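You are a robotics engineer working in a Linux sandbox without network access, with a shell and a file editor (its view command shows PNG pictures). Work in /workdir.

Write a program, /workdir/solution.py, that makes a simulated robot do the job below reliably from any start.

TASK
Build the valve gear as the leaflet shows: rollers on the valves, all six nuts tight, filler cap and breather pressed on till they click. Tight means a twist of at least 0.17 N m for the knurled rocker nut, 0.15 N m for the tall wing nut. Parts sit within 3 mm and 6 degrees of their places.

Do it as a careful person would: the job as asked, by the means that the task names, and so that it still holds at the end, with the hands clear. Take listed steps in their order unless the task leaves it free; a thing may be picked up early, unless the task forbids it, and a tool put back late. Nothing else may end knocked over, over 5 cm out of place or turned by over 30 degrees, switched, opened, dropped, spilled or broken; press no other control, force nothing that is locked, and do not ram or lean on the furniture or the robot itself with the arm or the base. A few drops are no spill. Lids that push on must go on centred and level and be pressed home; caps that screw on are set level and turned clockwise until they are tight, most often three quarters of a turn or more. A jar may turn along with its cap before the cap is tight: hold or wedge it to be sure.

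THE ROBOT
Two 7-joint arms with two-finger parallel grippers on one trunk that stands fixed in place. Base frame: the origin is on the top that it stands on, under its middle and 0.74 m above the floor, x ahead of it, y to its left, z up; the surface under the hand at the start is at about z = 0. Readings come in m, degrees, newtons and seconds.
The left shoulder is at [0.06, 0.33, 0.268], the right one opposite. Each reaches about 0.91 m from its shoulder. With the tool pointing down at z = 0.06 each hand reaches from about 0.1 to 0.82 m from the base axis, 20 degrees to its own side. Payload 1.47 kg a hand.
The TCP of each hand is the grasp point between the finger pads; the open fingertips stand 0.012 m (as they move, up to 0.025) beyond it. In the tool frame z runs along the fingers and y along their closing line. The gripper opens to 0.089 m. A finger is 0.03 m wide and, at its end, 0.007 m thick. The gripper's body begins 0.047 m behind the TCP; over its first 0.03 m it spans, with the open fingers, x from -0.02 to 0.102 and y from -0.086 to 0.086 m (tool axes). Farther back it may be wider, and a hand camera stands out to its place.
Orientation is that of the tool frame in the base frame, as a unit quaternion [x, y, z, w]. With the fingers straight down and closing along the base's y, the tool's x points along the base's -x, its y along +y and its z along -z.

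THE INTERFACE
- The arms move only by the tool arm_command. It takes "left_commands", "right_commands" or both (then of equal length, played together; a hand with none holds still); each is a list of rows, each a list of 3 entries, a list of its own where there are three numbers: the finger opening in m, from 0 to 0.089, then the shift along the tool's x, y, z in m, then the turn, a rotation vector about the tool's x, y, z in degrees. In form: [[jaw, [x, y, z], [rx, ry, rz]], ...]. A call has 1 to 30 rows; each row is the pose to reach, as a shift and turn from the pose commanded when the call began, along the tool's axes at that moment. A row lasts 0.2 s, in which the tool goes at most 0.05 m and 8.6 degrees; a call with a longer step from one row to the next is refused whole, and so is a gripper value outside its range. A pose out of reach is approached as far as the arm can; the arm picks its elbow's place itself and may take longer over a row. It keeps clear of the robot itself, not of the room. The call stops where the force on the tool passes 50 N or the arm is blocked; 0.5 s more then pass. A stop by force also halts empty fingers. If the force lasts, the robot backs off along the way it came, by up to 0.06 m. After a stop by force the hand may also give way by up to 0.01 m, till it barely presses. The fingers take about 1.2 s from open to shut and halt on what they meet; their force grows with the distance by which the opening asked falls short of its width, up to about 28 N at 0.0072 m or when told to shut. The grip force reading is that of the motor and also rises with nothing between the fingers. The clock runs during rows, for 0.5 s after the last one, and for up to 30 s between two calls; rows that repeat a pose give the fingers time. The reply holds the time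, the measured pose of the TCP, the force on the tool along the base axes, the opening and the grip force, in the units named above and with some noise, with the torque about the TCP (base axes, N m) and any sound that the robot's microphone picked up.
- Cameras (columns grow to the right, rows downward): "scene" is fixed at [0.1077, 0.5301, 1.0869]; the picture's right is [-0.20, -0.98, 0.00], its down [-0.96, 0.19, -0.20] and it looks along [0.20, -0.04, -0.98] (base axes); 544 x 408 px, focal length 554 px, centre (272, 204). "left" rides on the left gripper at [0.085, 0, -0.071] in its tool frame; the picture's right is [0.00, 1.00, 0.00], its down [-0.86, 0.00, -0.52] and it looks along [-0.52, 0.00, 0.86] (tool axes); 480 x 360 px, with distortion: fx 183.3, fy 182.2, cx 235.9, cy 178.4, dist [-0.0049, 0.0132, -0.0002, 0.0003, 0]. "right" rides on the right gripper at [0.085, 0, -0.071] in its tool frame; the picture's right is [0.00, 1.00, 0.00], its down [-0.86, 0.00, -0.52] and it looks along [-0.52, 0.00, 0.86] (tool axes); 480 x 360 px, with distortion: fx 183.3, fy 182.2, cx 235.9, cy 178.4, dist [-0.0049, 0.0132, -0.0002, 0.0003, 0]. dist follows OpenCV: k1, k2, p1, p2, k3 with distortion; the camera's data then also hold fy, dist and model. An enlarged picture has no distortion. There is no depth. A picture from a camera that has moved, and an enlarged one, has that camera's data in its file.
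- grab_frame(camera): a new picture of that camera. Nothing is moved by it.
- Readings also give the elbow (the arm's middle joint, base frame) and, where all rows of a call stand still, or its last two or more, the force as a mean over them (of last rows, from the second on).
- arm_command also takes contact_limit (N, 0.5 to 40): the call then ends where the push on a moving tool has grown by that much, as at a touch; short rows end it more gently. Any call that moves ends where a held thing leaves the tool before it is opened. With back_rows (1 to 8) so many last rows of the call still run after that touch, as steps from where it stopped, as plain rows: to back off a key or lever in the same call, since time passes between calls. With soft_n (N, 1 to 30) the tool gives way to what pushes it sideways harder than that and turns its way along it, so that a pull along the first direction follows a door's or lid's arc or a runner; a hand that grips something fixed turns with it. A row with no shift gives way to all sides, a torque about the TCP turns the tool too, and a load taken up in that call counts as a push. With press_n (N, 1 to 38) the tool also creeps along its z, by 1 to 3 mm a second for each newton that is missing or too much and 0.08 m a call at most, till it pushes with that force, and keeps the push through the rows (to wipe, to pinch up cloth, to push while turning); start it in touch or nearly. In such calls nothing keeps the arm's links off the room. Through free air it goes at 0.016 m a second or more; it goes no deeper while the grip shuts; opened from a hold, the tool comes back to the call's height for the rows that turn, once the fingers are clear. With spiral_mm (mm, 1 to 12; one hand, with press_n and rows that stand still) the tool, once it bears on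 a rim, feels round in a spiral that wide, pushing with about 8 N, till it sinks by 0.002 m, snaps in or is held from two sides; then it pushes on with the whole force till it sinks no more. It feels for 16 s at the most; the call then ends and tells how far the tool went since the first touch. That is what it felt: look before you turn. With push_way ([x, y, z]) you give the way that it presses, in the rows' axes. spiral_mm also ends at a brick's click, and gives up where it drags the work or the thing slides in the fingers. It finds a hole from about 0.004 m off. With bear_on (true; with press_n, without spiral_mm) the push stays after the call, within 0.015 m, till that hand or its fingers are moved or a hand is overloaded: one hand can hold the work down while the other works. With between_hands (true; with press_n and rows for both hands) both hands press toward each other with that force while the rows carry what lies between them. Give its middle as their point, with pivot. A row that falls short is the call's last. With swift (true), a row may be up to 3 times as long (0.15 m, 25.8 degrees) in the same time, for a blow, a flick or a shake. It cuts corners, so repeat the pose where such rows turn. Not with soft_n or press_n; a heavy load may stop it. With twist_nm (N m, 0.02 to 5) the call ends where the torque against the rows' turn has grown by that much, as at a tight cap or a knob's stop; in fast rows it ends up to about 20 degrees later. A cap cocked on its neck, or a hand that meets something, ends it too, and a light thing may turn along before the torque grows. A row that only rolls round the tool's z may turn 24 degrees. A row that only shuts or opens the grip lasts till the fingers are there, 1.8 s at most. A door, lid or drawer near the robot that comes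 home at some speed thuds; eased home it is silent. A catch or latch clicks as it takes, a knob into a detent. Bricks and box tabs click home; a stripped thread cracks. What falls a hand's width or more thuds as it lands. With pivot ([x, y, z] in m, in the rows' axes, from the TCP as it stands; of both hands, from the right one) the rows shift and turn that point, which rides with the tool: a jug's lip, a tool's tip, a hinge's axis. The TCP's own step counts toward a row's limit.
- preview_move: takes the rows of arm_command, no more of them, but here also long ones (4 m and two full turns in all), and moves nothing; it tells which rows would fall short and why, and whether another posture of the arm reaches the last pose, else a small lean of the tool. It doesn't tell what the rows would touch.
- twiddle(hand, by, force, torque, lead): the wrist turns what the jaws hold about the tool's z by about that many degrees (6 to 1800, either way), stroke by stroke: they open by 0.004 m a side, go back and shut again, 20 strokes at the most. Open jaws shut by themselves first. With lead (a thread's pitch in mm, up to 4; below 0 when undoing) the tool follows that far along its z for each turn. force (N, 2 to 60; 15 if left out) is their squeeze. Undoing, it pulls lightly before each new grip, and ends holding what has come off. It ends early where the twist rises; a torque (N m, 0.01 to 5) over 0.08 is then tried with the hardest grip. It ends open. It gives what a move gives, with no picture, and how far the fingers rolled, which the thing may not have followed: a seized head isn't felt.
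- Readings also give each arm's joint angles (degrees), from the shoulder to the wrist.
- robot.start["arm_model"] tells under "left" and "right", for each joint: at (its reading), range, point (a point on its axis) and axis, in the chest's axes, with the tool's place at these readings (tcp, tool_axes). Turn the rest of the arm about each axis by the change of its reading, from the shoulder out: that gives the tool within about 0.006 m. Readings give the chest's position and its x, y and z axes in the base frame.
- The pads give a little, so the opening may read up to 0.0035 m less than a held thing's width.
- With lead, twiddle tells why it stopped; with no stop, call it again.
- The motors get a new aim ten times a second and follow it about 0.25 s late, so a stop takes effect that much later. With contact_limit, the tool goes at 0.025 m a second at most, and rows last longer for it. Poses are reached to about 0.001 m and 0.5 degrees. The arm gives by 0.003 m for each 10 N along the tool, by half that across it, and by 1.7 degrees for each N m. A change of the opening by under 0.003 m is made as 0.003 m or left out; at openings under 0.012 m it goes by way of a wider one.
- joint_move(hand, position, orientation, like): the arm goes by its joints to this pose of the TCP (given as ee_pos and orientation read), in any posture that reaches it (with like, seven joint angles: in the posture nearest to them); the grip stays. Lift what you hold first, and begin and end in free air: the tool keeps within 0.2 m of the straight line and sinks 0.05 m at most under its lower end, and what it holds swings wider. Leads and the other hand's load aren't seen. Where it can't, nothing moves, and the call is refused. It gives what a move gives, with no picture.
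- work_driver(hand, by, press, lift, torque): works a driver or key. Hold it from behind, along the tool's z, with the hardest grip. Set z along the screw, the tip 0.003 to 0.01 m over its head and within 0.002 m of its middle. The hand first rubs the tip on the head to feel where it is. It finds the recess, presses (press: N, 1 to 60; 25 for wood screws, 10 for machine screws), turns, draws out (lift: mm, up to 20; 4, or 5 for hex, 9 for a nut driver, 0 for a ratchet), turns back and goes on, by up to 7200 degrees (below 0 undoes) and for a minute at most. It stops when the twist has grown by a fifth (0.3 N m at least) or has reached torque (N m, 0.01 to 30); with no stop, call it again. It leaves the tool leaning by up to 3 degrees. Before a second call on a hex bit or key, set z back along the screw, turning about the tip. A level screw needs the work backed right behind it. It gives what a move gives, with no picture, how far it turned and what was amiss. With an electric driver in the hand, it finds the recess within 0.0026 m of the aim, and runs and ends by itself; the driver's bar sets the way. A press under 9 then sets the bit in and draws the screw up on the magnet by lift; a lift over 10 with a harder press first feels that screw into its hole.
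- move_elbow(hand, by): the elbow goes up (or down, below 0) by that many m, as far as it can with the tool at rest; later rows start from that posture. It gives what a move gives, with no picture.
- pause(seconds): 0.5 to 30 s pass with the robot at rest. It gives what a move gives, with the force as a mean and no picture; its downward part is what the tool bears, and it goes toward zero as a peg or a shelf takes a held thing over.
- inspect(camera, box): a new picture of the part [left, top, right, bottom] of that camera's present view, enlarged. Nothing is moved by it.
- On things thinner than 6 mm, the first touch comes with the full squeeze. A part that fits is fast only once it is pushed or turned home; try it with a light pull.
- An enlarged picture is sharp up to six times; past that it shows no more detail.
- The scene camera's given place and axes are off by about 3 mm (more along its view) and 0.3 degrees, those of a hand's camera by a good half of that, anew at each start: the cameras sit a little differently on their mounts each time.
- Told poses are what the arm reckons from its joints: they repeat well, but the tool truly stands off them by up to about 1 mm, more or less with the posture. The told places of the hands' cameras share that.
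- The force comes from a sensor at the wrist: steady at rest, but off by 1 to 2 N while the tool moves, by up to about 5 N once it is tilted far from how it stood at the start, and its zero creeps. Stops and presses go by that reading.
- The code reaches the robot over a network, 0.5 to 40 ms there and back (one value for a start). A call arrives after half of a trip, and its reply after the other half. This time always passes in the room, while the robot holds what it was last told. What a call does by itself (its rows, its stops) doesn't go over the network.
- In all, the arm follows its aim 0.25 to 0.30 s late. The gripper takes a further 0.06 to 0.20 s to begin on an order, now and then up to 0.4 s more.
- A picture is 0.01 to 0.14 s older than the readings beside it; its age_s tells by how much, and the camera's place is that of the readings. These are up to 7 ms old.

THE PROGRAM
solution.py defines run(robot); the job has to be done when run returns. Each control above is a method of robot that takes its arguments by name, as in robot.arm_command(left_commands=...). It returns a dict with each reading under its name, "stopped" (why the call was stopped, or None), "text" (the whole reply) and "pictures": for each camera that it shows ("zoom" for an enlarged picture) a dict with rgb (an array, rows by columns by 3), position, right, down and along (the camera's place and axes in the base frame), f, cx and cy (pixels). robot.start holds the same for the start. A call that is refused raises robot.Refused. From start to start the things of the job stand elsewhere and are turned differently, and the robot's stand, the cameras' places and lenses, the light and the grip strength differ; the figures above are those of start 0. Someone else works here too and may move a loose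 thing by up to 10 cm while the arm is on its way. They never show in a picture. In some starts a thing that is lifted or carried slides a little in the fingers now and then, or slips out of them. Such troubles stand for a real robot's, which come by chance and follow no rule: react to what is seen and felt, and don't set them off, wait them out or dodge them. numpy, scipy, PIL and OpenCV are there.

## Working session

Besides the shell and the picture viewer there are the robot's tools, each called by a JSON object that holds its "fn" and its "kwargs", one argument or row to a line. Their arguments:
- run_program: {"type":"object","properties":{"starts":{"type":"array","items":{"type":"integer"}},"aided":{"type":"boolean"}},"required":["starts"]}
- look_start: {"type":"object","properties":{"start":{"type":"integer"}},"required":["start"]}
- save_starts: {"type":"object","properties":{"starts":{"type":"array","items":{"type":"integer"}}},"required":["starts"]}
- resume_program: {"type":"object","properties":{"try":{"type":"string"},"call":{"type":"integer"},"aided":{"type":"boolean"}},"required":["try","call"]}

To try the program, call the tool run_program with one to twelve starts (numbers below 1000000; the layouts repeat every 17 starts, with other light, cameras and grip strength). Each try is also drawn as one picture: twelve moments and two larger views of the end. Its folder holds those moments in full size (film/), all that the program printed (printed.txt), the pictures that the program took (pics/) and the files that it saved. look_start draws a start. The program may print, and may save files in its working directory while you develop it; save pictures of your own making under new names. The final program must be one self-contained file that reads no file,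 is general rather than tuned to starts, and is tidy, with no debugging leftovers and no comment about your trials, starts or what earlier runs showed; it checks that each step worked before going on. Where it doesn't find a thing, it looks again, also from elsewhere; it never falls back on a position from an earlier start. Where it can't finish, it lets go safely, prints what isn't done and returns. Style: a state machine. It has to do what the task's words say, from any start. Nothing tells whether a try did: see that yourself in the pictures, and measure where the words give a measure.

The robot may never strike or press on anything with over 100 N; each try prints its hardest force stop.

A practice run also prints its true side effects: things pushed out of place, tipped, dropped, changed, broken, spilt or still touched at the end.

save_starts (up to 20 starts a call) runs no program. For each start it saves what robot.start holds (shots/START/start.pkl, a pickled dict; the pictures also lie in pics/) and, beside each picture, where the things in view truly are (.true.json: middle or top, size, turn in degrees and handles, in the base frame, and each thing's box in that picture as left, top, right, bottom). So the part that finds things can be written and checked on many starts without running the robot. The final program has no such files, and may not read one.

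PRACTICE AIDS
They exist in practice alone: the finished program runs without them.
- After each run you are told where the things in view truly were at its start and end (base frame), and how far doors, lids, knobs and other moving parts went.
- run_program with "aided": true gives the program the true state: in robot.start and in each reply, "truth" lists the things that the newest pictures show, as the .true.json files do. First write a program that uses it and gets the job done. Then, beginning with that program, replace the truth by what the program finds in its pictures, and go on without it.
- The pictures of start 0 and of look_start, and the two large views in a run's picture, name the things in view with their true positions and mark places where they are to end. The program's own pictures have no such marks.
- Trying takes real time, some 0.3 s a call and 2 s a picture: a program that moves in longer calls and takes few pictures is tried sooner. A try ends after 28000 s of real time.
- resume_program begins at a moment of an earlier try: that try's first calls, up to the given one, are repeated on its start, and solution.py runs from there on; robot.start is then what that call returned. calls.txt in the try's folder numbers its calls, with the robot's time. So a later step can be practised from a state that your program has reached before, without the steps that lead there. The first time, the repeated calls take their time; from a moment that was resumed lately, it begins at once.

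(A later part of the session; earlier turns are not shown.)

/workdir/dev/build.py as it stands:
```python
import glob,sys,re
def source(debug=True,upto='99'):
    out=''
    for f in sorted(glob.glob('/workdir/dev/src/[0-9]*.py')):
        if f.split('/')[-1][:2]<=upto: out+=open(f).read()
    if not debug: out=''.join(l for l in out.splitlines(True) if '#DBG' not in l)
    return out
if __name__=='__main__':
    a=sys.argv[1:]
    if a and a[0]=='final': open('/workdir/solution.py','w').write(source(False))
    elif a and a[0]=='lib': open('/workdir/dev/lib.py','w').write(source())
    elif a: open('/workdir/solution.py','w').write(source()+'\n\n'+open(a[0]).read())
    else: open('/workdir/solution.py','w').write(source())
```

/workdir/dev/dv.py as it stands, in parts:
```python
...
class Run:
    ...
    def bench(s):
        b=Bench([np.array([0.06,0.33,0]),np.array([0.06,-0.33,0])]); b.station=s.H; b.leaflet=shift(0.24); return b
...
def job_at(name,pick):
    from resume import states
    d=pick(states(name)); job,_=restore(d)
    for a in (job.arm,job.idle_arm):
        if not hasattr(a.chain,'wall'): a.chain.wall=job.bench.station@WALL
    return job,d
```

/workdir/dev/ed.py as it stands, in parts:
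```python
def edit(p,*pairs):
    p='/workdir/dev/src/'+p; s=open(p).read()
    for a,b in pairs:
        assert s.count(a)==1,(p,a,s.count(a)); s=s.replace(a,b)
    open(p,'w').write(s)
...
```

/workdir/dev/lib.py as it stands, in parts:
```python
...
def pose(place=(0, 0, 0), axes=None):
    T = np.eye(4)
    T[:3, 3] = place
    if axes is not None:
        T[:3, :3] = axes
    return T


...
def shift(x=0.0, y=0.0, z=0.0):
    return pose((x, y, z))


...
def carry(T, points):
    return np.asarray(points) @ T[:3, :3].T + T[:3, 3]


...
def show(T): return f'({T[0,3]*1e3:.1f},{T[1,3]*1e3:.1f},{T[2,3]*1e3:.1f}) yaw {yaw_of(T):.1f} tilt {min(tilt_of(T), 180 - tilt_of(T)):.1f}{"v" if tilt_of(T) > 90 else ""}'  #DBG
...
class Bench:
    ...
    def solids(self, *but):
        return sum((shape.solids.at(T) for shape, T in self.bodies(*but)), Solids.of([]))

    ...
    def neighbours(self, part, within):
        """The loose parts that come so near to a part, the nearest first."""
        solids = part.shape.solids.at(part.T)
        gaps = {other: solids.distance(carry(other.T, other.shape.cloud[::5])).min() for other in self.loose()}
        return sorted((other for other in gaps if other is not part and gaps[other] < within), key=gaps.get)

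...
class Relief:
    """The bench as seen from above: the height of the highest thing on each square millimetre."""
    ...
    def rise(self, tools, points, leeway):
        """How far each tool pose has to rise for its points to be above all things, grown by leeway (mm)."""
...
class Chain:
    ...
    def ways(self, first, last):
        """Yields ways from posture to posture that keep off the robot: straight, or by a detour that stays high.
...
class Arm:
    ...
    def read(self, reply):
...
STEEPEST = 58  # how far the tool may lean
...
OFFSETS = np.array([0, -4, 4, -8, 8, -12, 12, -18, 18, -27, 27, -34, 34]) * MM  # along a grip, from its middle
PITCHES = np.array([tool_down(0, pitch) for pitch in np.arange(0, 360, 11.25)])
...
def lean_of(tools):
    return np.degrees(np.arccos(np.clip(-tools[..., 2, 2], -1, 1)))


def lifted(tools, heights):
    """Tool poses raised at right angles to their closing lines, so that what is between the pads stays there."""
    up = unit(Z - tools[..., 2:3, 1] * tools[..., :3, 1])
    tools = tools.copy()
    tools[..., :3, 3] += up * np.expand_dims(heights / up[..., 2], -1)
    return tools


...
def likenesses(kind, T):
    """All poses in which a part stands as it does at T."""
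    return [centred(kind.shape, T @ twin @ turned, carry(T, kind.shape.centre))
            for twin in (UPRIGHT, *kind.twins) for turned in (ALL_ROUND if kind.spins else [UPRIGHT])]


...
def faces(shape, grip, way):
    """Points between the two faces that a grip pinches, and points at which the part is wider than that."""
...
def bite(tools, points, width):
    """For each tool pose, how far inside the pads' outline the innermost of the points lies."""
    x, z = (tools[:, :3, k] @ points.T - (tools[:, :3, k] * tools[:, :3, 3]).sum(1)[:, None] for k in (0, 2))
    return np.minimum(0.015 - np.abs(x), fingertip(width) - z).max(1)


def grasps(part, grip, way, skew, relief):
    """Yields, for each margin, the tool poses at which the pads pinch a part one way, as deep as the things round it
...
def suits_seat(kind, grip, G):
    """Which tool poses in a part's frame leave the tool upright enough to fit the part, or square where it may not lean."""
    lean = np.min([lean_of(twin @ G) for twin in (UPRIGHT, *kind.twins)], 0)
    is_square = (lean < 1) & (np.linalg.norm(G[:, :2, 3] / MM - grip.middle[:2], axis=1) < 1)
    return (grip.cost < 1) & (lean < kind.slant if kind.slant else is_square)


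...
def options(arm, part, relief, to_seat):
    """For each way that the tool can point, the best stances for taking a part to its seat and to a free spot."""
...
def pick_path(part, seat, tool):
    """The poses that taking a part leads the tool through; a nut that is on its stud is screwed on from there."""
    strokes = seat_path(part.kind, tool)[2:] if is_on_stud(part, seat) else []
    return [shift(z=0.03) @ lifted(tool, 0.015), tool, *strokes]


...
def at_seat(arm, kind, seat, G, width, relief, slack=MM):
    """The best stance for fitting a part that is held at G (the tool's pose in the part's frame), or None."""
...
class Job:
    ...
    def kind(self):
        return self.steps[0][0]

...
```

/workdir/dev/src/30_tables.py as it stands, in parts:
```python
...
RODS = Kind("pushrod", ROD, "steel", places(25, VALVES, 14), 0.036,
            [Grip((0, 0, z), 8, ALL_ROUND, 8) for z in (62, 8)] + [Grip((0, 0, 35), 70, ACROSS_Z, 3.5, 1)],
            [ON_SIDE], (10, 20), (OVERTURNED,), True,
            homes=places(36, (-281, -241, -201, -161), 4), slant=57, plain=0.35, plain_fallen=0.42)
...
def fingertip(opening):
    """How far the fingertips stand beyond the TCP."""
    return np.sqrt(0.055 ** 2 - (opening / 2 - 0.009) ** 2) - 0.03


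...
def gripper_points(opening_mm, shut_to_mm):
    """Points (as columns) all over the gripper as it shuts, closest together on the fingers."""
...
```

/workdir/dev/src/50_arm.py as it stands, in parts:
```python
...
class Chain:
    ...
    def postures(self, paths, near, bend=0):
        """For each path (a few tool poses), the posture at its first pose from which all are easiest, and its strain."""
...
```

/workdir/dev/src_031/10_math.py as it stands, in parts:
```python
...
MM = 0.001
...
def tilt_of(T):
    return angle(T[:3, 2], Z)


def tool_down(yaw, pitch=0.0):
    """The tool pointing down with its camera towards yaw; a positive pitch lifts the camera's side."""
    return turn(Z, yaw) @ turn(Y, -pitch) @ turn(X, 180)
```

```bash
cd /workdir; cat > /tmp/e.py <<'E'
from ed import *
edit('10_math.py',('''def tool_down(''','''def is_fallen(T):
    return 45 < tilt_of(T) < 135


def tool_down('''))
E
cd dev; PYTHONPATH=. python3 /tmp/e.py; cd ..; cat /tmp/a.py | head -30; cat dev/src/50_arm.py; cat > /tmp/b.py <<'E'
from dv import *
exec(open('/tmp/a.py').read().split('for name in')[0].split('from dv import *')[1]) if False else None
job,d=job_at('032_start94',lambda S:[s for s in S if s['state']=='PLAN'][-3])
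part=job.part; arm=job.arm; print(show(part.T),part.centre,part.moves)
print([(p.kind.name,(p.centre/MM).round()) for p in job.bench.neighbours(part,0.15)])
relief=Relief(job.bench.solids(part))
S=list(options(arm,part,relief,True))
S.sort(key=lambda s:s.cost)
for s in S[:40]:
    q,st=arm.chain.postures([pick_path(part,job.seat,s.T)],arm.q,arm.bend)
    print(show(s.T),s.to_seat,round(s.cost,1),round(s.doubt,1),st.round(1), s.to_seat and bool(at_seat(arm,part.kind,job.seat,s.G,s.width,relief)))
E
./py /tmp/b.py
```

```text
from dv import *
from resume import states
import glob,os
def fake(a):
    def jump(T,q=None):
        if q is None:
            q=a.q
            for P in line(a.T,T):
                q=a.chain.solve(P,q[None],10)[0][0]
        a.T=a.aim=T; a.q=q
        if a.load: a.load.T=a.T@a.hold
        a.reply={**a.reply,'stopped':None}
    def follow(poses,opening=None,**k):
        for P in poses: jump(P)
        return a.reply
    def jm(T,q): jump(T,q); return True
    a.follow=follow; a.joint_move=jm; a.reaches=lambda T,o: a.chain.off_foot(T[None])[0]>0.011
_say=say
for name in sys.argv[1:]:
    S=states(name); out=[]
    for i,s in enumerate(S[:-1]):
        if getattr(s['state'],'name',s['state'])!='PLAN' or getattr(S[i+1]['state'],'name',S[i+1]['state'])!='PICK': continue
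        job,_=restore(s); a=job.arm; fake(a); part=job.part
        globals()['say']=lambda *a:None
        g=at_part(a,part,job.goal)
        if not g or not g.to_seat: out.append('move'); continue
        above,*then=pick_path(part,job.goal,g.T)
        try:
            a.travel(above,then,g.opening,g.bend); a.go(g.T); q1=a.q; s1=a.chain.strain(q1[None])[0]
            a.load,a.hold,a.held_width,a.width=part,inverse(g.G),g.width,g.width


# ---------------------------------------------------------------- the arm's postures

class Trouble(Exception):
    """A step did not work; the state machine decides what to do about it."""


TOOL_SPHERES = np.array([(0, 0, 5, 25), (0, 30, -25, 25), (0, -30, -25, 25), (5, 30, -70, 35), (5, -30, -70, 35),
                         (-35, 0, -105, 30), (85, 0, -75, 25), (0, 0, -130, 45), (0, 0, -190, 42),
                         (0, 0, -250, 45)]) * MM
FOOT_GUARD = np.array([(x, side * y, z, distance) for side in (-1, 1) for x, y, z, distance in (
    (0, 30, -40, 101), (0, 60, -80, 90), (85, 0, -80, 86), (-40, 0, -80, 85), (0, 60, 0, 69), (40, 60, 0, 51),
    (-40, 60, 0, 48))]) * MM  # points of the tool frame, and how far the arm keeps them from its own foot's axis
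DETOURS = np.vstack([[(0, shoulder, 0, elbow, 0, 0, 0) for shoulder, elbow in ((0, 0), (-15, -20), (10, -25), (-25, -45))],
                     np.random.default_rng(0).normal(0, (20, 20, 30, 25, 20, 20, 0), (60, 7))])  # joint angles added midway
HARD = 4.0  # the strain from which a posture is not used
ASIDES = [(swing, -back, 0, back / 2, 0, 0, 0) for swing in (0, -45, 45, -90) for back in (0, 35)]  # where else to flip


def effort(posture, others, bend=0):
    """What it takes to go from a posture to each of the others. Flipping the wrist over takes more, flipping it
    back is welcome, and ending with it bent against the sign of bend takes most."""
    flip = (others[:, 5] * posture[5] < 0) * (1.0 if posture[5] > 0 else -0.4)
    return np.linalg.norm(others - posture, axis=1) / 500 + flip + 2.5 * (others[:, 5] * bend < 0)


class Chain:
    """One arm's joints. Postures are rows of seven angles."""

    def __init__(self, start, side):
        model = start["arm_model"][side]
        chest = pose(start["chest position"], np.array(start["chest axes"]).T)
        self.at, (self.low, self.high) = np.array(model["at"]), np.array(model["range"]).T
        self.points, self.axes = carry(chest, model["point"]), unit(np.array(model["axis"]) @ chest[:3, :3].T)
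        self.tool = chest @ pose(model["tcp"], Rotation.from_matrix(np.array(model["tool_axes"]).T).as_matrix())
        self.foot = self.points[0] * (1, 1, 0)
        self.wall = shift(10.0)  # the wall behind the bench, across its own x; far off till the station is found

    def frames(self, q):
        """The tool's poses, and a point on each joint's axis and that axis."""
        T, points, axes = np.tile(np.eye(4), (len(q), 1, 1)), [], []
        for point, axis, turned in zip(self.points, self.axes, np.radians(q - self.at).T):
            points.append(T[:, :3, :3] @ point + T[:, :3, 3])
            axes.append(T[:, :3, :3] @ axis)
            K = np.cross(np.eye(3), axis)
            step = np.tile(np.eye(4), (len(q), 1, 1))
            step[:, :3, :3] += np.multiply.outer(np.sin(turned), K) + np.multiply.outer(1 - np.cos(turned), K @ K)
            step[:, :3, 3] = point - step[:, :3, :3] @ point
            T = T @ step
        return T @ self.tool, np.stack(points, 1), np.stack(axes, 1)

    def solve(self, targets, seeds, rounds=30):
        """Postures that reach the targets, found from the seeds by least steps, and which of them do."""
        q = np.clip(seeds, self.low + 1, self.high - 1)
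        targets, error = np.broadcast_to(targets, (len(q), 4, 4)), np.ones((len(q), 6))
        for _ in range(rounds):
            i = np.nonzero(np.abs(error).max(1) > 1e-4)[0]
            if not len(i):
                break
            T, points, axes = self.frames(q[i])
            turned = Rotation.from_matrix(targets[i, :3, :3] @ T[:, :3, :3].transpose(0, 2, 1)).as_rotvec()
            error[i] = np.hstack([targets[i, :3, 3] - T[:, :3, 3], 0.25 * turned])
            J = np.concatenate([np.cross(axes, T[:, None, :3, 3] - points), 0.25 * axes], 2)
            for _ in range(2):
                square = J.transpose(0, 2, 1) @ J + 2e-5 * np.eye(6)
                step = np.degrees(J @ np.linalg.solve(square, error[i, :, None]))[..., 0]
                at_end = ((q[i] >= self.high - 1) & (step > 0)) | ((q[i] <= self.low + 1) & (step < 0))
                J = J * ~at_end[..., None]
            step *= np.minimum(1, 25 / (np.abs(step).max(1, keepdims=True) + 1e-9))
            q[i] = np.clip(q[i] + step, self.low + 1, self.high - 1)
        return q, np.abs(error).max(1) < 5e-4

    def seeds(self, target):
        """Postures to start from: the elbow swung to either side, the wrist plain or flipped."""
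        dx, dy, _ = carry(target, (0, 0, -0.25)) - self.foot
        way, heading = self.axes[0, 2], np.degrees(np.arctan2(dy, dx))
        q = np.array([(way * heading + swing, -25, -swing, 130, roll, bend, 0) for swing in (0, -35, 35, -70, 70)
                      for roll, bend in ((0, 70), (-160, -65), (160, -65))], float)
        T, _, axes = self.frames(q)
        own_x, own_z = T[:, :3, 0], axes[:, 6]
        q[:, 6] = np.degrees(np.arctan2(np.cross(own_x, target[:3, 0])[:, None] @ own_z[..., None],
                                        (own_x @ target[:3, 0])[:, None, None]))[:, 0, 0]
        return q

    def off_foot(self, tools):
        """For each tool pose, how much farther the hand is from the arm's own foot than it has to be."""
        points = carry_all(tools, FOOT_GUARD[:, :3]) - self.foot
        points[..., 2] = np.maximum(0, points[..., 2] - 0.25)
        return (np.linalg.norm(points, axis=2) - FOOT_GUARD[:, 3]).min(1)

    def room(self, q):
        """The least gap between the hand or forearm and the arm's own foot and upper arm, the mast, the other
        arm's foot, the bench and the wall."""
        T, points, _ = self.frames(q)
        shoulder, elbow, wrist = points[:, 1], points[:, 3], points[:, 5]
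        forearm = np.stack([wrist + share * (elbow - wrist) for share in (0, 0.3, 0.65)], 1)
        balls = np.concatenate([carry_all(T, TOOL_SPHERES[:, :3]), forearm], 1)
        radii = np.append(TOOL_SPHERES[:, 3], (0.055, 0.05, 0.05))
        gaps = [(balls[..., 2] - radii)[:, -5:].min(1), self.off_foot(T),
                (-carry(inverse(self.wall), balls)[..., 0] - radii).min(1)]
        foot, mast, mirror = np.tile(self.foot, (len(q), 1)), np.zeros((len(q), 3)), (1, -1, 1)
        for a, b, radius, upto in ((foot, shoulder, 0.052, -1), (shoulder, shoulder, 0.08, -1), (shoulder, elbow, 0.06, -2),
                                   (mast, mast + Z, 0.06, None), (foot * mirror, shoulder * mirror, 0.11, None)):
            line, v = (b - a)[:, None], balls - a[:, None]
            t = np.clip((v * line).sum(2) / ((line ** 2).sum(2) + 1e-9), 0, 1)
            gaps.append((np.linalg.norm(v - t[..., None] * line, axis=2) - radii - radius)[:, :upto].min(1))
        return np.min(gaps, 0)

    def strain(self, q):
        """How awkward each posture is: 0 is easy, above 3 is barely usable."""
        slack, wrist = np.minimum(q - self.low, self.high - q), self.frames(q)[1][:, 5] - self.foot
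        behind_mast = ramp(np.degrees(np.arctan2(wrist[:, 1], wrist[:, 0])) * np.sign(self.foot[1]), -85, -110)
        room = self.room(q)
        return (np.maximum(0, 1 - slack / 18) ** 2 @ (3, 1.5, 1.5, 1.5, 1.5, 1.5, 4.5)
                + np.maximum(0, 1 - room / 0.035) ** 2 * 2 + ramp(room, 0.015, 0.0)
                + np.maximum(0, 1 - np.abs(q[:, 5]) / 20) + np.maximum(0, 1 - q[:, 3] / 45) ** 2 * 3
                + (q[:, 2] / 120) ** 2 + 0.5 * (q[:, 5] < 0) + 1.2 * behind_mast)

    def postures(self, paths, near, bend=0):
        """For each path (a few tool poses), the posture at its first pose from which all are easiest, and its strain."""
        paths = np.array(paths)
        seeds = np.array([np.vstack([self.seeds(path[0]), near]) for path in paths])
        count, q, first, strain = seeds.shape[1], seeds.reshape(-1, 7), None, 0
        for targets in paths.transpose(1, 0, 2, 3):
            q, reached = self.solve(np.repeat(targets, count, 0), q)
            first = q if first is None else first
            strain = np.maximum(strain, np.where(reached, self.strain(q), np.inf))
        costs = strain + effort(near, first, bend) + 10 * (strain >= HARD)
        best = costs.reshape(-1, count).argmin(1) + count * np.arange(len(paths))
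        return first[best], strain[best]

    def ways(self, first, last):
        """Yields ways from posture to posture that keep off the robot: straight, or by a detour that stays high.
        A way is a list of legs; to flip over, the wrist first rolls and then bends, where there is room for that."""
        least = min(0.01, *self.room(np.array([first, last]))) - 0.005
        wave, routes = np.sin(np.linspace(0, np.pi, 25))[:, None], [[first, last]]

        def is_free(way):
            heights = self.frames(way)[0][:, 2, 3]
            return (0.15 < heights.min() and heights.max() < 0.65 and ((way > self.low) & (way < self.high)).all()
                    and self.room(way).min() > least)

        if first[5] * last[5] < 0:
            bent = min(first, last, key=lambda q: q[5]) + ASIDES
            flips = [(np.where(np.arange(7) == 5, 30, q), q)[::1 if first[5] > 0 else -1] for q in bent]
            routes = [[first, *flip, last] for flip in flips if is_free(np.linspace(*flip, 25))]
        for detour, route in itertools.product(DETOURS, routes):
            legs = [np.linspace(a, b, 25) + wave * detour * (len(route) == 2 or min(a[5], b[5]) > 0)
                    for a, b in zip(route, route[1:]) if span(a, b) > 0]
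            if legs and is_free(np.vstack(legs)):
                yield legsTraceback (most recent call last):
  File "/tmp/b.py", line 3, in <module>
    job,d=job_at('032_start94',lambda S:[s for s in S if s['state']=='PLAN'][-3])
          ~~~~~~^^^^^^^^^^^^^^^^^^^^^^^^^^^^^^^^^^^^^^^^^^^^^^^^^^^^^^^^^^^^^^^^^
  File "/workdir/dev/dv.py", line 57, in job_at
    d=pick(states(name)); job,_=restore(d)
                                ~~~~~~~^^^
  File "/workdir/dev/lib.py", line 138, in restore
    return u.load()  #DBG
           ~~~~~~^^
  File "/workdir/dev/lib.py", line 128, in <lambda>
    def find_class(s, m, n): return (lambda name: globals()[name]) if n == 'eval' else super().find_class(m, n)  #DBG
                                                  ~~~~~~~~~^^^^^^
KeyError: 'PlantJob'
```

```bash
cd /workdir; echo "PlantJob=Job" >> dev/dv.py; ./py /tmp/b.py
```

```text
(334.0,563.5,3.9) yaw -0.1 tilt 89.8 [0.369  0.5635 0.004 ] 14
[('pushrod guide', array([324., 619.,   5.])), ('pushrod guide', array([401., 518.,   5.])), ('knurled nut', array([268., 669.,   9.])), ('pushrod guide', array([235., 644.,  57.])), ('cover', array([389., 323.,  42.])), ('rocker', array([161., 556.,   7.]))]
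(386.6,563.5,29.7) yaw -0.1 tilt 33.9v True 3.6 3.6 [0.] False
(347.3,563.5,29.7) yaw 179.9 tilt 33.6v True 4.0 4.0 [0.] False
(343.3,563.5,29.8) yaw -0.1 tilt 33.6v True 4.8 4.8 [0.] False
(396.0,563.5,25.6) yaw 179.9 tilt 0.2v False 79.4 1.1 [0.] False
(342.0,563.5,25.6) yaw -0.1 tilt 0.2v False 79.5 1.3 [0.] False
(388.0,563.5,25.6) yaw -0.1 tilt 0.2v False 79.9 1.7 [0.] False
(369.0,563.5,19.4) yaw -90.1 tilt 0.2v False 80.3 2.1 [0.] False
(369.0,563.5,19.4) yaw 89.9 tilt 0.2v False 80.3 2.1 [0.] False
(392.7,563.5,28.1) yaw 179.9 tilt 11.4v False 80.5 2.2 [0.2] False
(392.7,563.5,28.1) yaw -0.1 tilt 11.4v False 80.5 2.2 [0.2] False
(345.2,563.5,28.0) yaw -0.1 tilt 11.1v False 80.6 2.2 [0.] False
(345.2,563.5,28.0) yaw 179.9 tilt 11.1v False 80.6 2.2 [0.] False
(360.0,563.5,25.6) yaw 179.9 tilt 0.2v False 80.6 2.4 [0.] False
(396.0,563.5,25.6) yaw 164.9 tilt 0.2v False 80.7 2.4 [0.] False
(396.0,563.4,25.6) yaw -165.1 tilt 0.2v False 80.7 2.4 [0.] False
(342.0,563.5,25.7) yaw 14.9 tilt 0.2v False 80.8 2.6 [0.] False
(346.0,563.5,25.6) yaw -15.1 tilt 0.2v False 81.0 2.8 [0.] False
(391.2,563.5,28.0) yaw 179.9 tilt 11.1v False 81.0 2.7 [0.] False
(346.7,563.5,28.1) yaw -0.1 tilt 11.4v False 81.1 2.8 [0.3] False
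(389.5,563.5,29.4) yaw -0.1 tilt 22.7v False 81.4 2.9 [0.3] False
(384.0,563.5,25.6) yaw -15.1 tilt 0.2v False 81.5 3.2 [0.] False
(384.0,563.5,25.6) yaw 14.9 tilt 0.2v False 81.5 3.2 [0.] False
(348.4,563.5,29.4) yaw -0.1 tilt 22.3v False 81.5 3.0 [0.] False
(348.4,563.5,29.4) yaw 179.9 tilt 22.3v False 81.5 3.0 [0.] False
(392.8,564.3,28.1) yaw 164.9 tilt 11.4v False 81.8 3.4 [0.] False
(392.8,562.6,28.1) yaw -165.1 tilt 11.4v False 81.8 3.4 [0.4] False
(392.8,564.3,28.1) yaw -15.1 tilt 11.4v False 81.8 3.4 [0.1] False
(392.8,562.6,28.1) yaw 14.9 tilt 11.4v False 81.8 3.4 [0.4] False
(345.1,564.4,28.0) yaw 14.9 tilt 11.1v False 81.8 3.5 [0.] False
(345.1,564.4,28.0) yaw -165.1 tilt 11.1v False 81.8 3.5 [0.1] False
(360.0,563.5,25.6) yaw 164.9 tilt 0.2v False 81.9 3.7 [0.] False
(396.0,563.5,25.6) yaw 149.9 tilt 0.2v False 81.9 3.6 [0.] False
(369.0,563.5,19.4) yaw -75.1 tilt 0.2v False 81.9 3.7 [0.] False
(369.0,563.5,19.4) yaw 104.9 tilt 0.2v False 81.9 3.7 [0.] False
(396.0,563.4,25.6) yaw -150.1 tilt 0.2v False 81.9 3.7 [0.8] False
(394.4,563.5,29.5) yaw 179.9 tilt 22.3v False 82.0 3.5 [0.] False
(368.9,558.4,22.0) yaw 89.9 tilt 11.3v False 82.0 4.0 [0.] False
(368.9,558.4,22.0) yaw -90.1 tilt 11.3v False 82.0 4.0 [0.] False
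(392.0,563.5,25.6) yaw -30.1 tilt 0.2v False 82.2 3.9 [0.] False
(386.6,563.5,29.7) yaw -0.1 tilt 33.9v False 82.2 3.6 [0.] False
```

```bash
cd /workdir; cat > /tmp/b.py <<'E'
from dv import *
job,d=job_at('032_start94',lambda S:[s for s in S if s['state']=='PLAN'][-3])
part=job.part; arm=job.arm
relief=Relief(job.bench.solids(part))
for grip in RODS.grips[:2]:
  for way,w in enumerate(grip.ways):
    if abs(part.T[2] @ w[:, 1]) < 0.1:
        for tools,G,costs,opening in grasps(part,grip,way,0,relief):
            ok=suits_seat(RODS,grip,G)
            print(grip.middle,way,opening,sorted(set(lean_of(tools).round().tolist())),[(round(float(l)),round(float(c),1),round(float(g[2,3]/MM))) for l,c,g in zip(lean_of(tools)[ok],costs[ok],G[ok])])
S=[s for s in options(arm,part,relief,True) if s.to_seat]
s=S[0]; kind=RODS
tools=np.array(likenesses(kind, job.seat)) @ s.G
print(show(job.seat)); print((relief.rise(tools, gripper_points(12,8),0)/MM).round(), lean_of(tools).round())
print([(p.kind.name,(p.centre/MM).round(),p.fitted,p.clarity) for p in job.bench.parts])
E
./py /tmp/b.py
```

```text
(0, 0, 62) 0 0.02 [0.0, 11.0, 23.0, 34.0] [(34, 3.6, 53), (34, 3.9, 49), (34, 3.9, 57), (34, 4.2, 45), (34, 4.1, 61)]
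(0, 0, 62) 0 0.016 [0.0, 11.0, 23.0, 34.0] [(34, 4.0, 53), (34, 4.3, 49), (34, 4.3, 57), (34, 4.6, 45), (34, 4.5, 61), (34, 4.8, 41)]
(0, 0, 62) 0 0.012 [0.0, 11.0, 23.0, 34.0] [(34, 4.6, 53), (34, 4.9, 49), (34, 4.9, 57), (34, 5.2, 45), (34, 5.1, 61), (34, 5.4, 41), (34, 5.9, 35)]
(0, 0, 62) 12 0.02 [0.0, 11.0, 22.0] []
(0, 0, 62) 12 0.016 [0.0, 11.0, 22.0] []
(0, 0, 62) 12 0.012 [0.0, 11.0, 22.0] []
(0, 0, 8) 0 0.02 [0.0, 11.0, 22.0, 23.0] []
(0, 0, 8) 0 0.016 [0.0, 11.0, 22.0, 23.0, 34.0] [(34, 4.8, 9)]
(0, 0, 8) 0 0.012 [0.0, 11.0, 22.0, 23.0, 34.0] [(34, 5.4, 9)]
(0, 0, 8) 12 0.02 [0.0, 11.0, 22.0, 34.0] [(34, 4.0, 13), (34, 4.3, 9)]
(0, 0, 8) 12 0.016 [0.0, 11.0, 22.0, 34.0] [(34, 4.4, 13), (34, 4.7, 9)]
(0, 0, 8) 12 0.012 [0.0, 11.0, 22.0, 34.0] [(34, 5.0, 13), (34, 5.3, 9)]
(264.6,602.8,14.2) yaw -0.0 tilt 0.0
[146. 134. 134. 162. 195. 226. 176. 196. 197. 186. 262. 337. 349. 349. 273. 178. 146. 139. 134. 139. 134. 134. 138. 134.  95.  97.  97.  99.  87.  59.  45.  45.  45.
  45.  45. 127. 127. 127.  45.  45.  57.  77. 127. 127. 110.  94.  97.  97.] [124. 124. 124. 124. 124. 124. 124. 124. 124. 124. 124. 124. 124. 124. 124. 124. 124. 124. 124. 124. 124. 124. 124. 124.  56.  56.  56.  56.  56.  56.  56.  56.  56.
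  56.  56.  56.  56.  56.  56.  56.  56.  56.  56.  56.  56.  56.  56.  56.]
[('wing nut', array([203., 267.,  61.]), False, 1.5), ('wing nut', array([203., 377.,  61.]), False, 1.5), ('breather', array([102., 447.,  19.]), False, np.float64(1.6027370335369968)), ('filler cap', array([222., 319.,  29.]), False, np.float64(1.6254613378057263)), ('knurled nut', array([149., 866.,   9.]), False, np.float64(1.5979903124770733)), ('rocker', array([229., 806.,  13.]), False, np.float64(1.4543431492331942)), ('knurled nut', array([268., 669.,   9.]), False, np.float64(1.4843577239919885)), ('rocker', array([ 53., 762.,   8.]), False, np.float64(1.4009412027960837)), ('rocker', array([161., 556.,   7.]), False, np.float64(1.4936456169252237)), ('knurled nut', array([ 92., 570.,   5.]), False, np.float64(1.1597093462108177)), ('knurled nut', array([ 41., 588.,  12.]), False, np.float64(1.484212554572761)), ('pushrod', array([265., 483.,  49.]), True, np.float64(1.9012503323327385)), ('pushrod', array([265., 523.,  49.]), True, np.float64(1.684161118521455)), ('pushrod guide', array([235., 644.,  57.]), False, np.float64(1.8938115315253532)), ('pushrod guide', array([401., 518.,   5.]), False, np.float64(1.8026465388764081)), ('pushrod guide', array([324., 619.,   5.]), False, np.float64(1.7853156580347296)), ('rocker', array([100., 664.,  10.]), False, np.float64(1.2114634948017136)), ('gasket', array([ 39., 654.,   2.]), False, np.float64(1.619675518388645)), ('cover', array([389., 323.,  42.]), False, np.float64(1.6915158491865372)), ('pushrod', array([369., 563.,   4.]), False, np.float64(1.1334537598372183))]
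```

```bash
cd /workdir; cat > /tmp/b.py <<'E'
from dv import *
job,d=job_at('032_start94',lambda S:[s for s in S if s['state']=='PLAN'][-3])
part=job.part; arm=job.arm
relief=Relief(job.bench.solids(part))
grip=RODS.grips[0]
for way in (0,12):
    frame, width = part.T @ pose(np.array(grip.middle) * MM) @ grip.ways[way], grip.width * MM
    tools = frame @ PITCHES @ shift(z=grip.depth * MM - fingertip(width))
    tools = tools[lean_of(tools) < STEEPEST]
    along = min(frame[:3, 0], frame[:3, 2], key=lambda axis: abs(axis[2]))
    pinched, wider = (carry(part.T, points) for points in faces(part.shape, grip, way))
    print(way,len(pinched),pinched.min(0),pinched.max(0),len(wider))
    for T in tools:
        nominal=np.array([pose(o*along)@T for o in OFFSETS])
        points=gripper_points(20,8)
        rise=np.maximum(0,relief.rise(nominal,points,3)+0.8*MM)
        t=lifted(nominal,rise)
        print(T[:3,2].round(2),T[:3,0].round(2),(rise/MM).round(),(bite(t,pinched,width)/MM).round(1))
E
./py /tmp/b.py
```

```text
0 162 [0.346  0.5635 0.003 ] [0.399  0.5635 0.0051] 1
[-0.83  0.   -0.56] [ 0.56 -0.   -0.83] [299. 296. 303. 296. 303. 292. 307. 248. 311. 243. 319. 209. 322.] [-204.9 -203.9 -205.8 -206.1 -205.8 -205.2 -208.6 -172.1 -211.5 -173.2 -216.8 -148.4 -219.6]
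[-0.7   0.   -0.71] [ 0.71 -0.   -0.7 ] [269. 269. 274. 264. 278. 259. 283. 180. 288. 170. 298. 160. 303.] [-179.7 -177.9 -186.  -174.5 -192.3 -171.1 -198.6 -115.1 -206.3 -108.2 -219.5 -101.3 -227.9]
[-0.55  0.   -0.83] [ 0.83 -0.   -0.55] [232. 227. 238. 164. 250. 158. 255. 152. 261. 135. 278. 124. 278.] [-183.2 -176.2 -190.2 -121.6 -201.9 -114.6 -208.9 -106.5 -217.   -87.2 -236.4  -77.9 -240.2]
[-0.38  0.   -0.93] [ 0.93 -0.   -0.38] [145. 145. 145. 132. 196. 126. 209. 107. 222.  88. 247.  47. 254.] [-124.2 -122.7 -125.7 -109.4 -174.8 -102.  -188.1  -82.  -202.1  -60.9 -229.1  -25.6 -237.7]
[-0.19  0.   -0.98] [ 0.98 -0.   -0.19] [108.  88. 122.  68. 122.  49. 122.  49. 122.   7. 183.   8. 217.] [ -96.5  -75.8 -110.5  -55.1 -111.3  -36.3 -112.   -35.1 -113.2    3.6 -175.2    3.6 -209.7]
[ 0. -0. -1.] [ 1. -0.  0.] [ 27.  27.  27.   5.  27.   5.  27.   5. 100.   5. 100.   5. 100.] [-18.3 -18.3 -18.3   4.3 -18.3   4.2 -18.3   4.2 -90.7   4.2 -90.7   4.2 -90.7]
[ 0.2  -0.   -0.98] [ 0.98 -0.    0.2 ] [ 7.  7.  7.  8.  7.  8.  8.  8.  9.  8. 11.  8. 81.] [  3.6   3.6   3.6   3.6   3.6   3.6   2.9   3.5  -1.4   3.5 -10.5   3.5 -58.6]
[ 0.39 -0.   -0.92] [ 0.92 -0.    0.39] [10. 10. 10. 10. 10. 10. 10. 10. 10. 10. 10. 11. 10.] [  3.3   3.3   3.3   3.3   3.3   3.3   3.3   3.2  -2.2   3.2 -10.6   2.5 -17. ]
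[ 0.56 -0.   -0.83] [ 0.83 -0.    0.56] [12. 12. 12. 12. 12. 16. 12. 23. 12. 37. 12. 38. 12.] [  3.    3.    3.    3.    3.   -0.3   1.6  -5.5  -3.4 -15.5 -10.9 -16.4 -16.7]
[ 0.71 -0.   -0.7 ] [ 0.7  -0.    0.71] [39. 40. 34. 46. 28. 51. 27. 57. 21. 62. 13. 68. 13.] [-15.5 -16.3 -12.  -20.5  -7.8 -24.   -9.8 -28.2  -9.9 -32.  -10.4 -36.2 -15.3]
[ 0.83 -0.   -0.55] [ 0.55 -0.    0.83] [74. 78. 74. 78. 69. 83. 64. 88. 64. 92. 50. 97. 46.] [-43.8 -45.4 -46.  -43.8 -44.3 -47.1 -42.6 -50.5 -45.9 -53.8 -39.4 -57.2 -39.4]
12 162 [0.346  0.5635 0.003 ] [0.399  0.5635 0.0051] 1
[ 0.83 -0.   -0.55] [-0.55  0.   -0.83] [129. 129. 126. 133. 122. 137. 122. 141. 118. 145.  85. 152.  77.] [-90.3 -88.1 -89.4 -89.1 -88.4 -90.  -90.6 -89.9 -90.8 -91.5 -68.2 -97.2 -65.7]
[ 0.71 -0.   -0.7 ] [-0.7   0.   -0.71] [100. 105.  95. 109.  95. 114.  90. 119.  85. 129.  63. 129.  53.] [-58.5 -62.  -55.1 -65.4 -55.1 -68.9 -54.4 -72.3 -55.2 -79.3 -46.  -79.3 -44.1]
[ 0.56 -0.   -0.83] [-0.83  0.   -0.56] [ 70.  76.  59.  82.  53.  87.  48.  93.  48. 104.  37. 104.  25.] [-39.3 -43.4 -30.9 -47.4 -26.7 -51.4 -23.6 -55.6 -23.9 -65.1 -25.  -69.  -24.4]
[ 0.39 -0.   -0.92] [-0.92  0.   -0.39] [24. 29. 24. 35. 24. 48. 24. 61. 24. 80. 10. 80. 10.] [ -7.7 -11.5  -7.7 -16.5  -7.7 -26.3  -7.7 -35.8  -7.7 -56.  -10.6 -58.7 -17. ]
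[ 0.2  -0.   -0.98] [-0.98  0.   -0.2 ] [ 7.  7.  7.  8.  7.  8.  7.  8.  7. 29.  7. 56.  7.] [  3.6   3.6   3.6   3.6   3.6   3.6   3.6   3.5  -1.  -15.3  -9.8 -43.1 -16.7]
[ 0. -0. -1.] [-1.  0. -0.] [5. 5. 5. 5. 5. 5. 5. 5. 5. 5. 5. 5. 5.] [  4.3   4.3   4.3   4.3   4.3   4.2   4.3   4.2  -0.    4.2  -9.    4.2 -16. ]
[-0.19  0.   -0.98] [-0.98  0.    0.19] [ 7.  7.  7.  7.  7.  7.  7.  7.  7.  7. 17.  8. 48.] [  2.3   3.1   1.5   3.6   0.8   3.6  -0.    3.6  -1.2   3.6 -12.2   3.6 -44. ]
[-0.38  0.   -0.93] [-0.93  0.    0.38] [ 36.  10.  43.  10.  59.  10.  67.  10.  82.  10. 106.  10. 144.] [ -22.8    2.5  -31.6    3.3  -47.5    3.3  -56.3    3.3  -73.     3.3  -98.1    3.2 -136.3]
[-0.55  0.   -0.83] [-0.83  0.    0.55] [130. 118. 130. 118. 142. 106. 170.  94. 184.  82. 198.  70. 205.] [ -98.1  -85.9 -100.3  -83.7 -112.5  -71.4 -137.9  -58.1 -153.   -48.2 -169.7  -39.3 -179.4]
[-0.7   0.   -0.71] [-0.71  0.    0.7 ] [206. 206. 212. 200. 218. 173. 218. 163. 224. 163. 236. 153. 242.] [-135.4 -133.9 -142.5 -129.7 -149.5 -110.8 -152.4 -103.6 -160.8 -103.6 -175.7  -96.4 -184.9]
[-0.83  0.   -0.56] [-0.56  0.    0.83] [247. 243. 247. 243. 252. 238. 252. 233. 257. 209. 266. 209. 271.] [-165.5 -162.2 -165.5 -162.2 -168.8 -160.5 -168.8 -159.9 -172.2 -144.5 -179.  -148.4 -182.5]
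```

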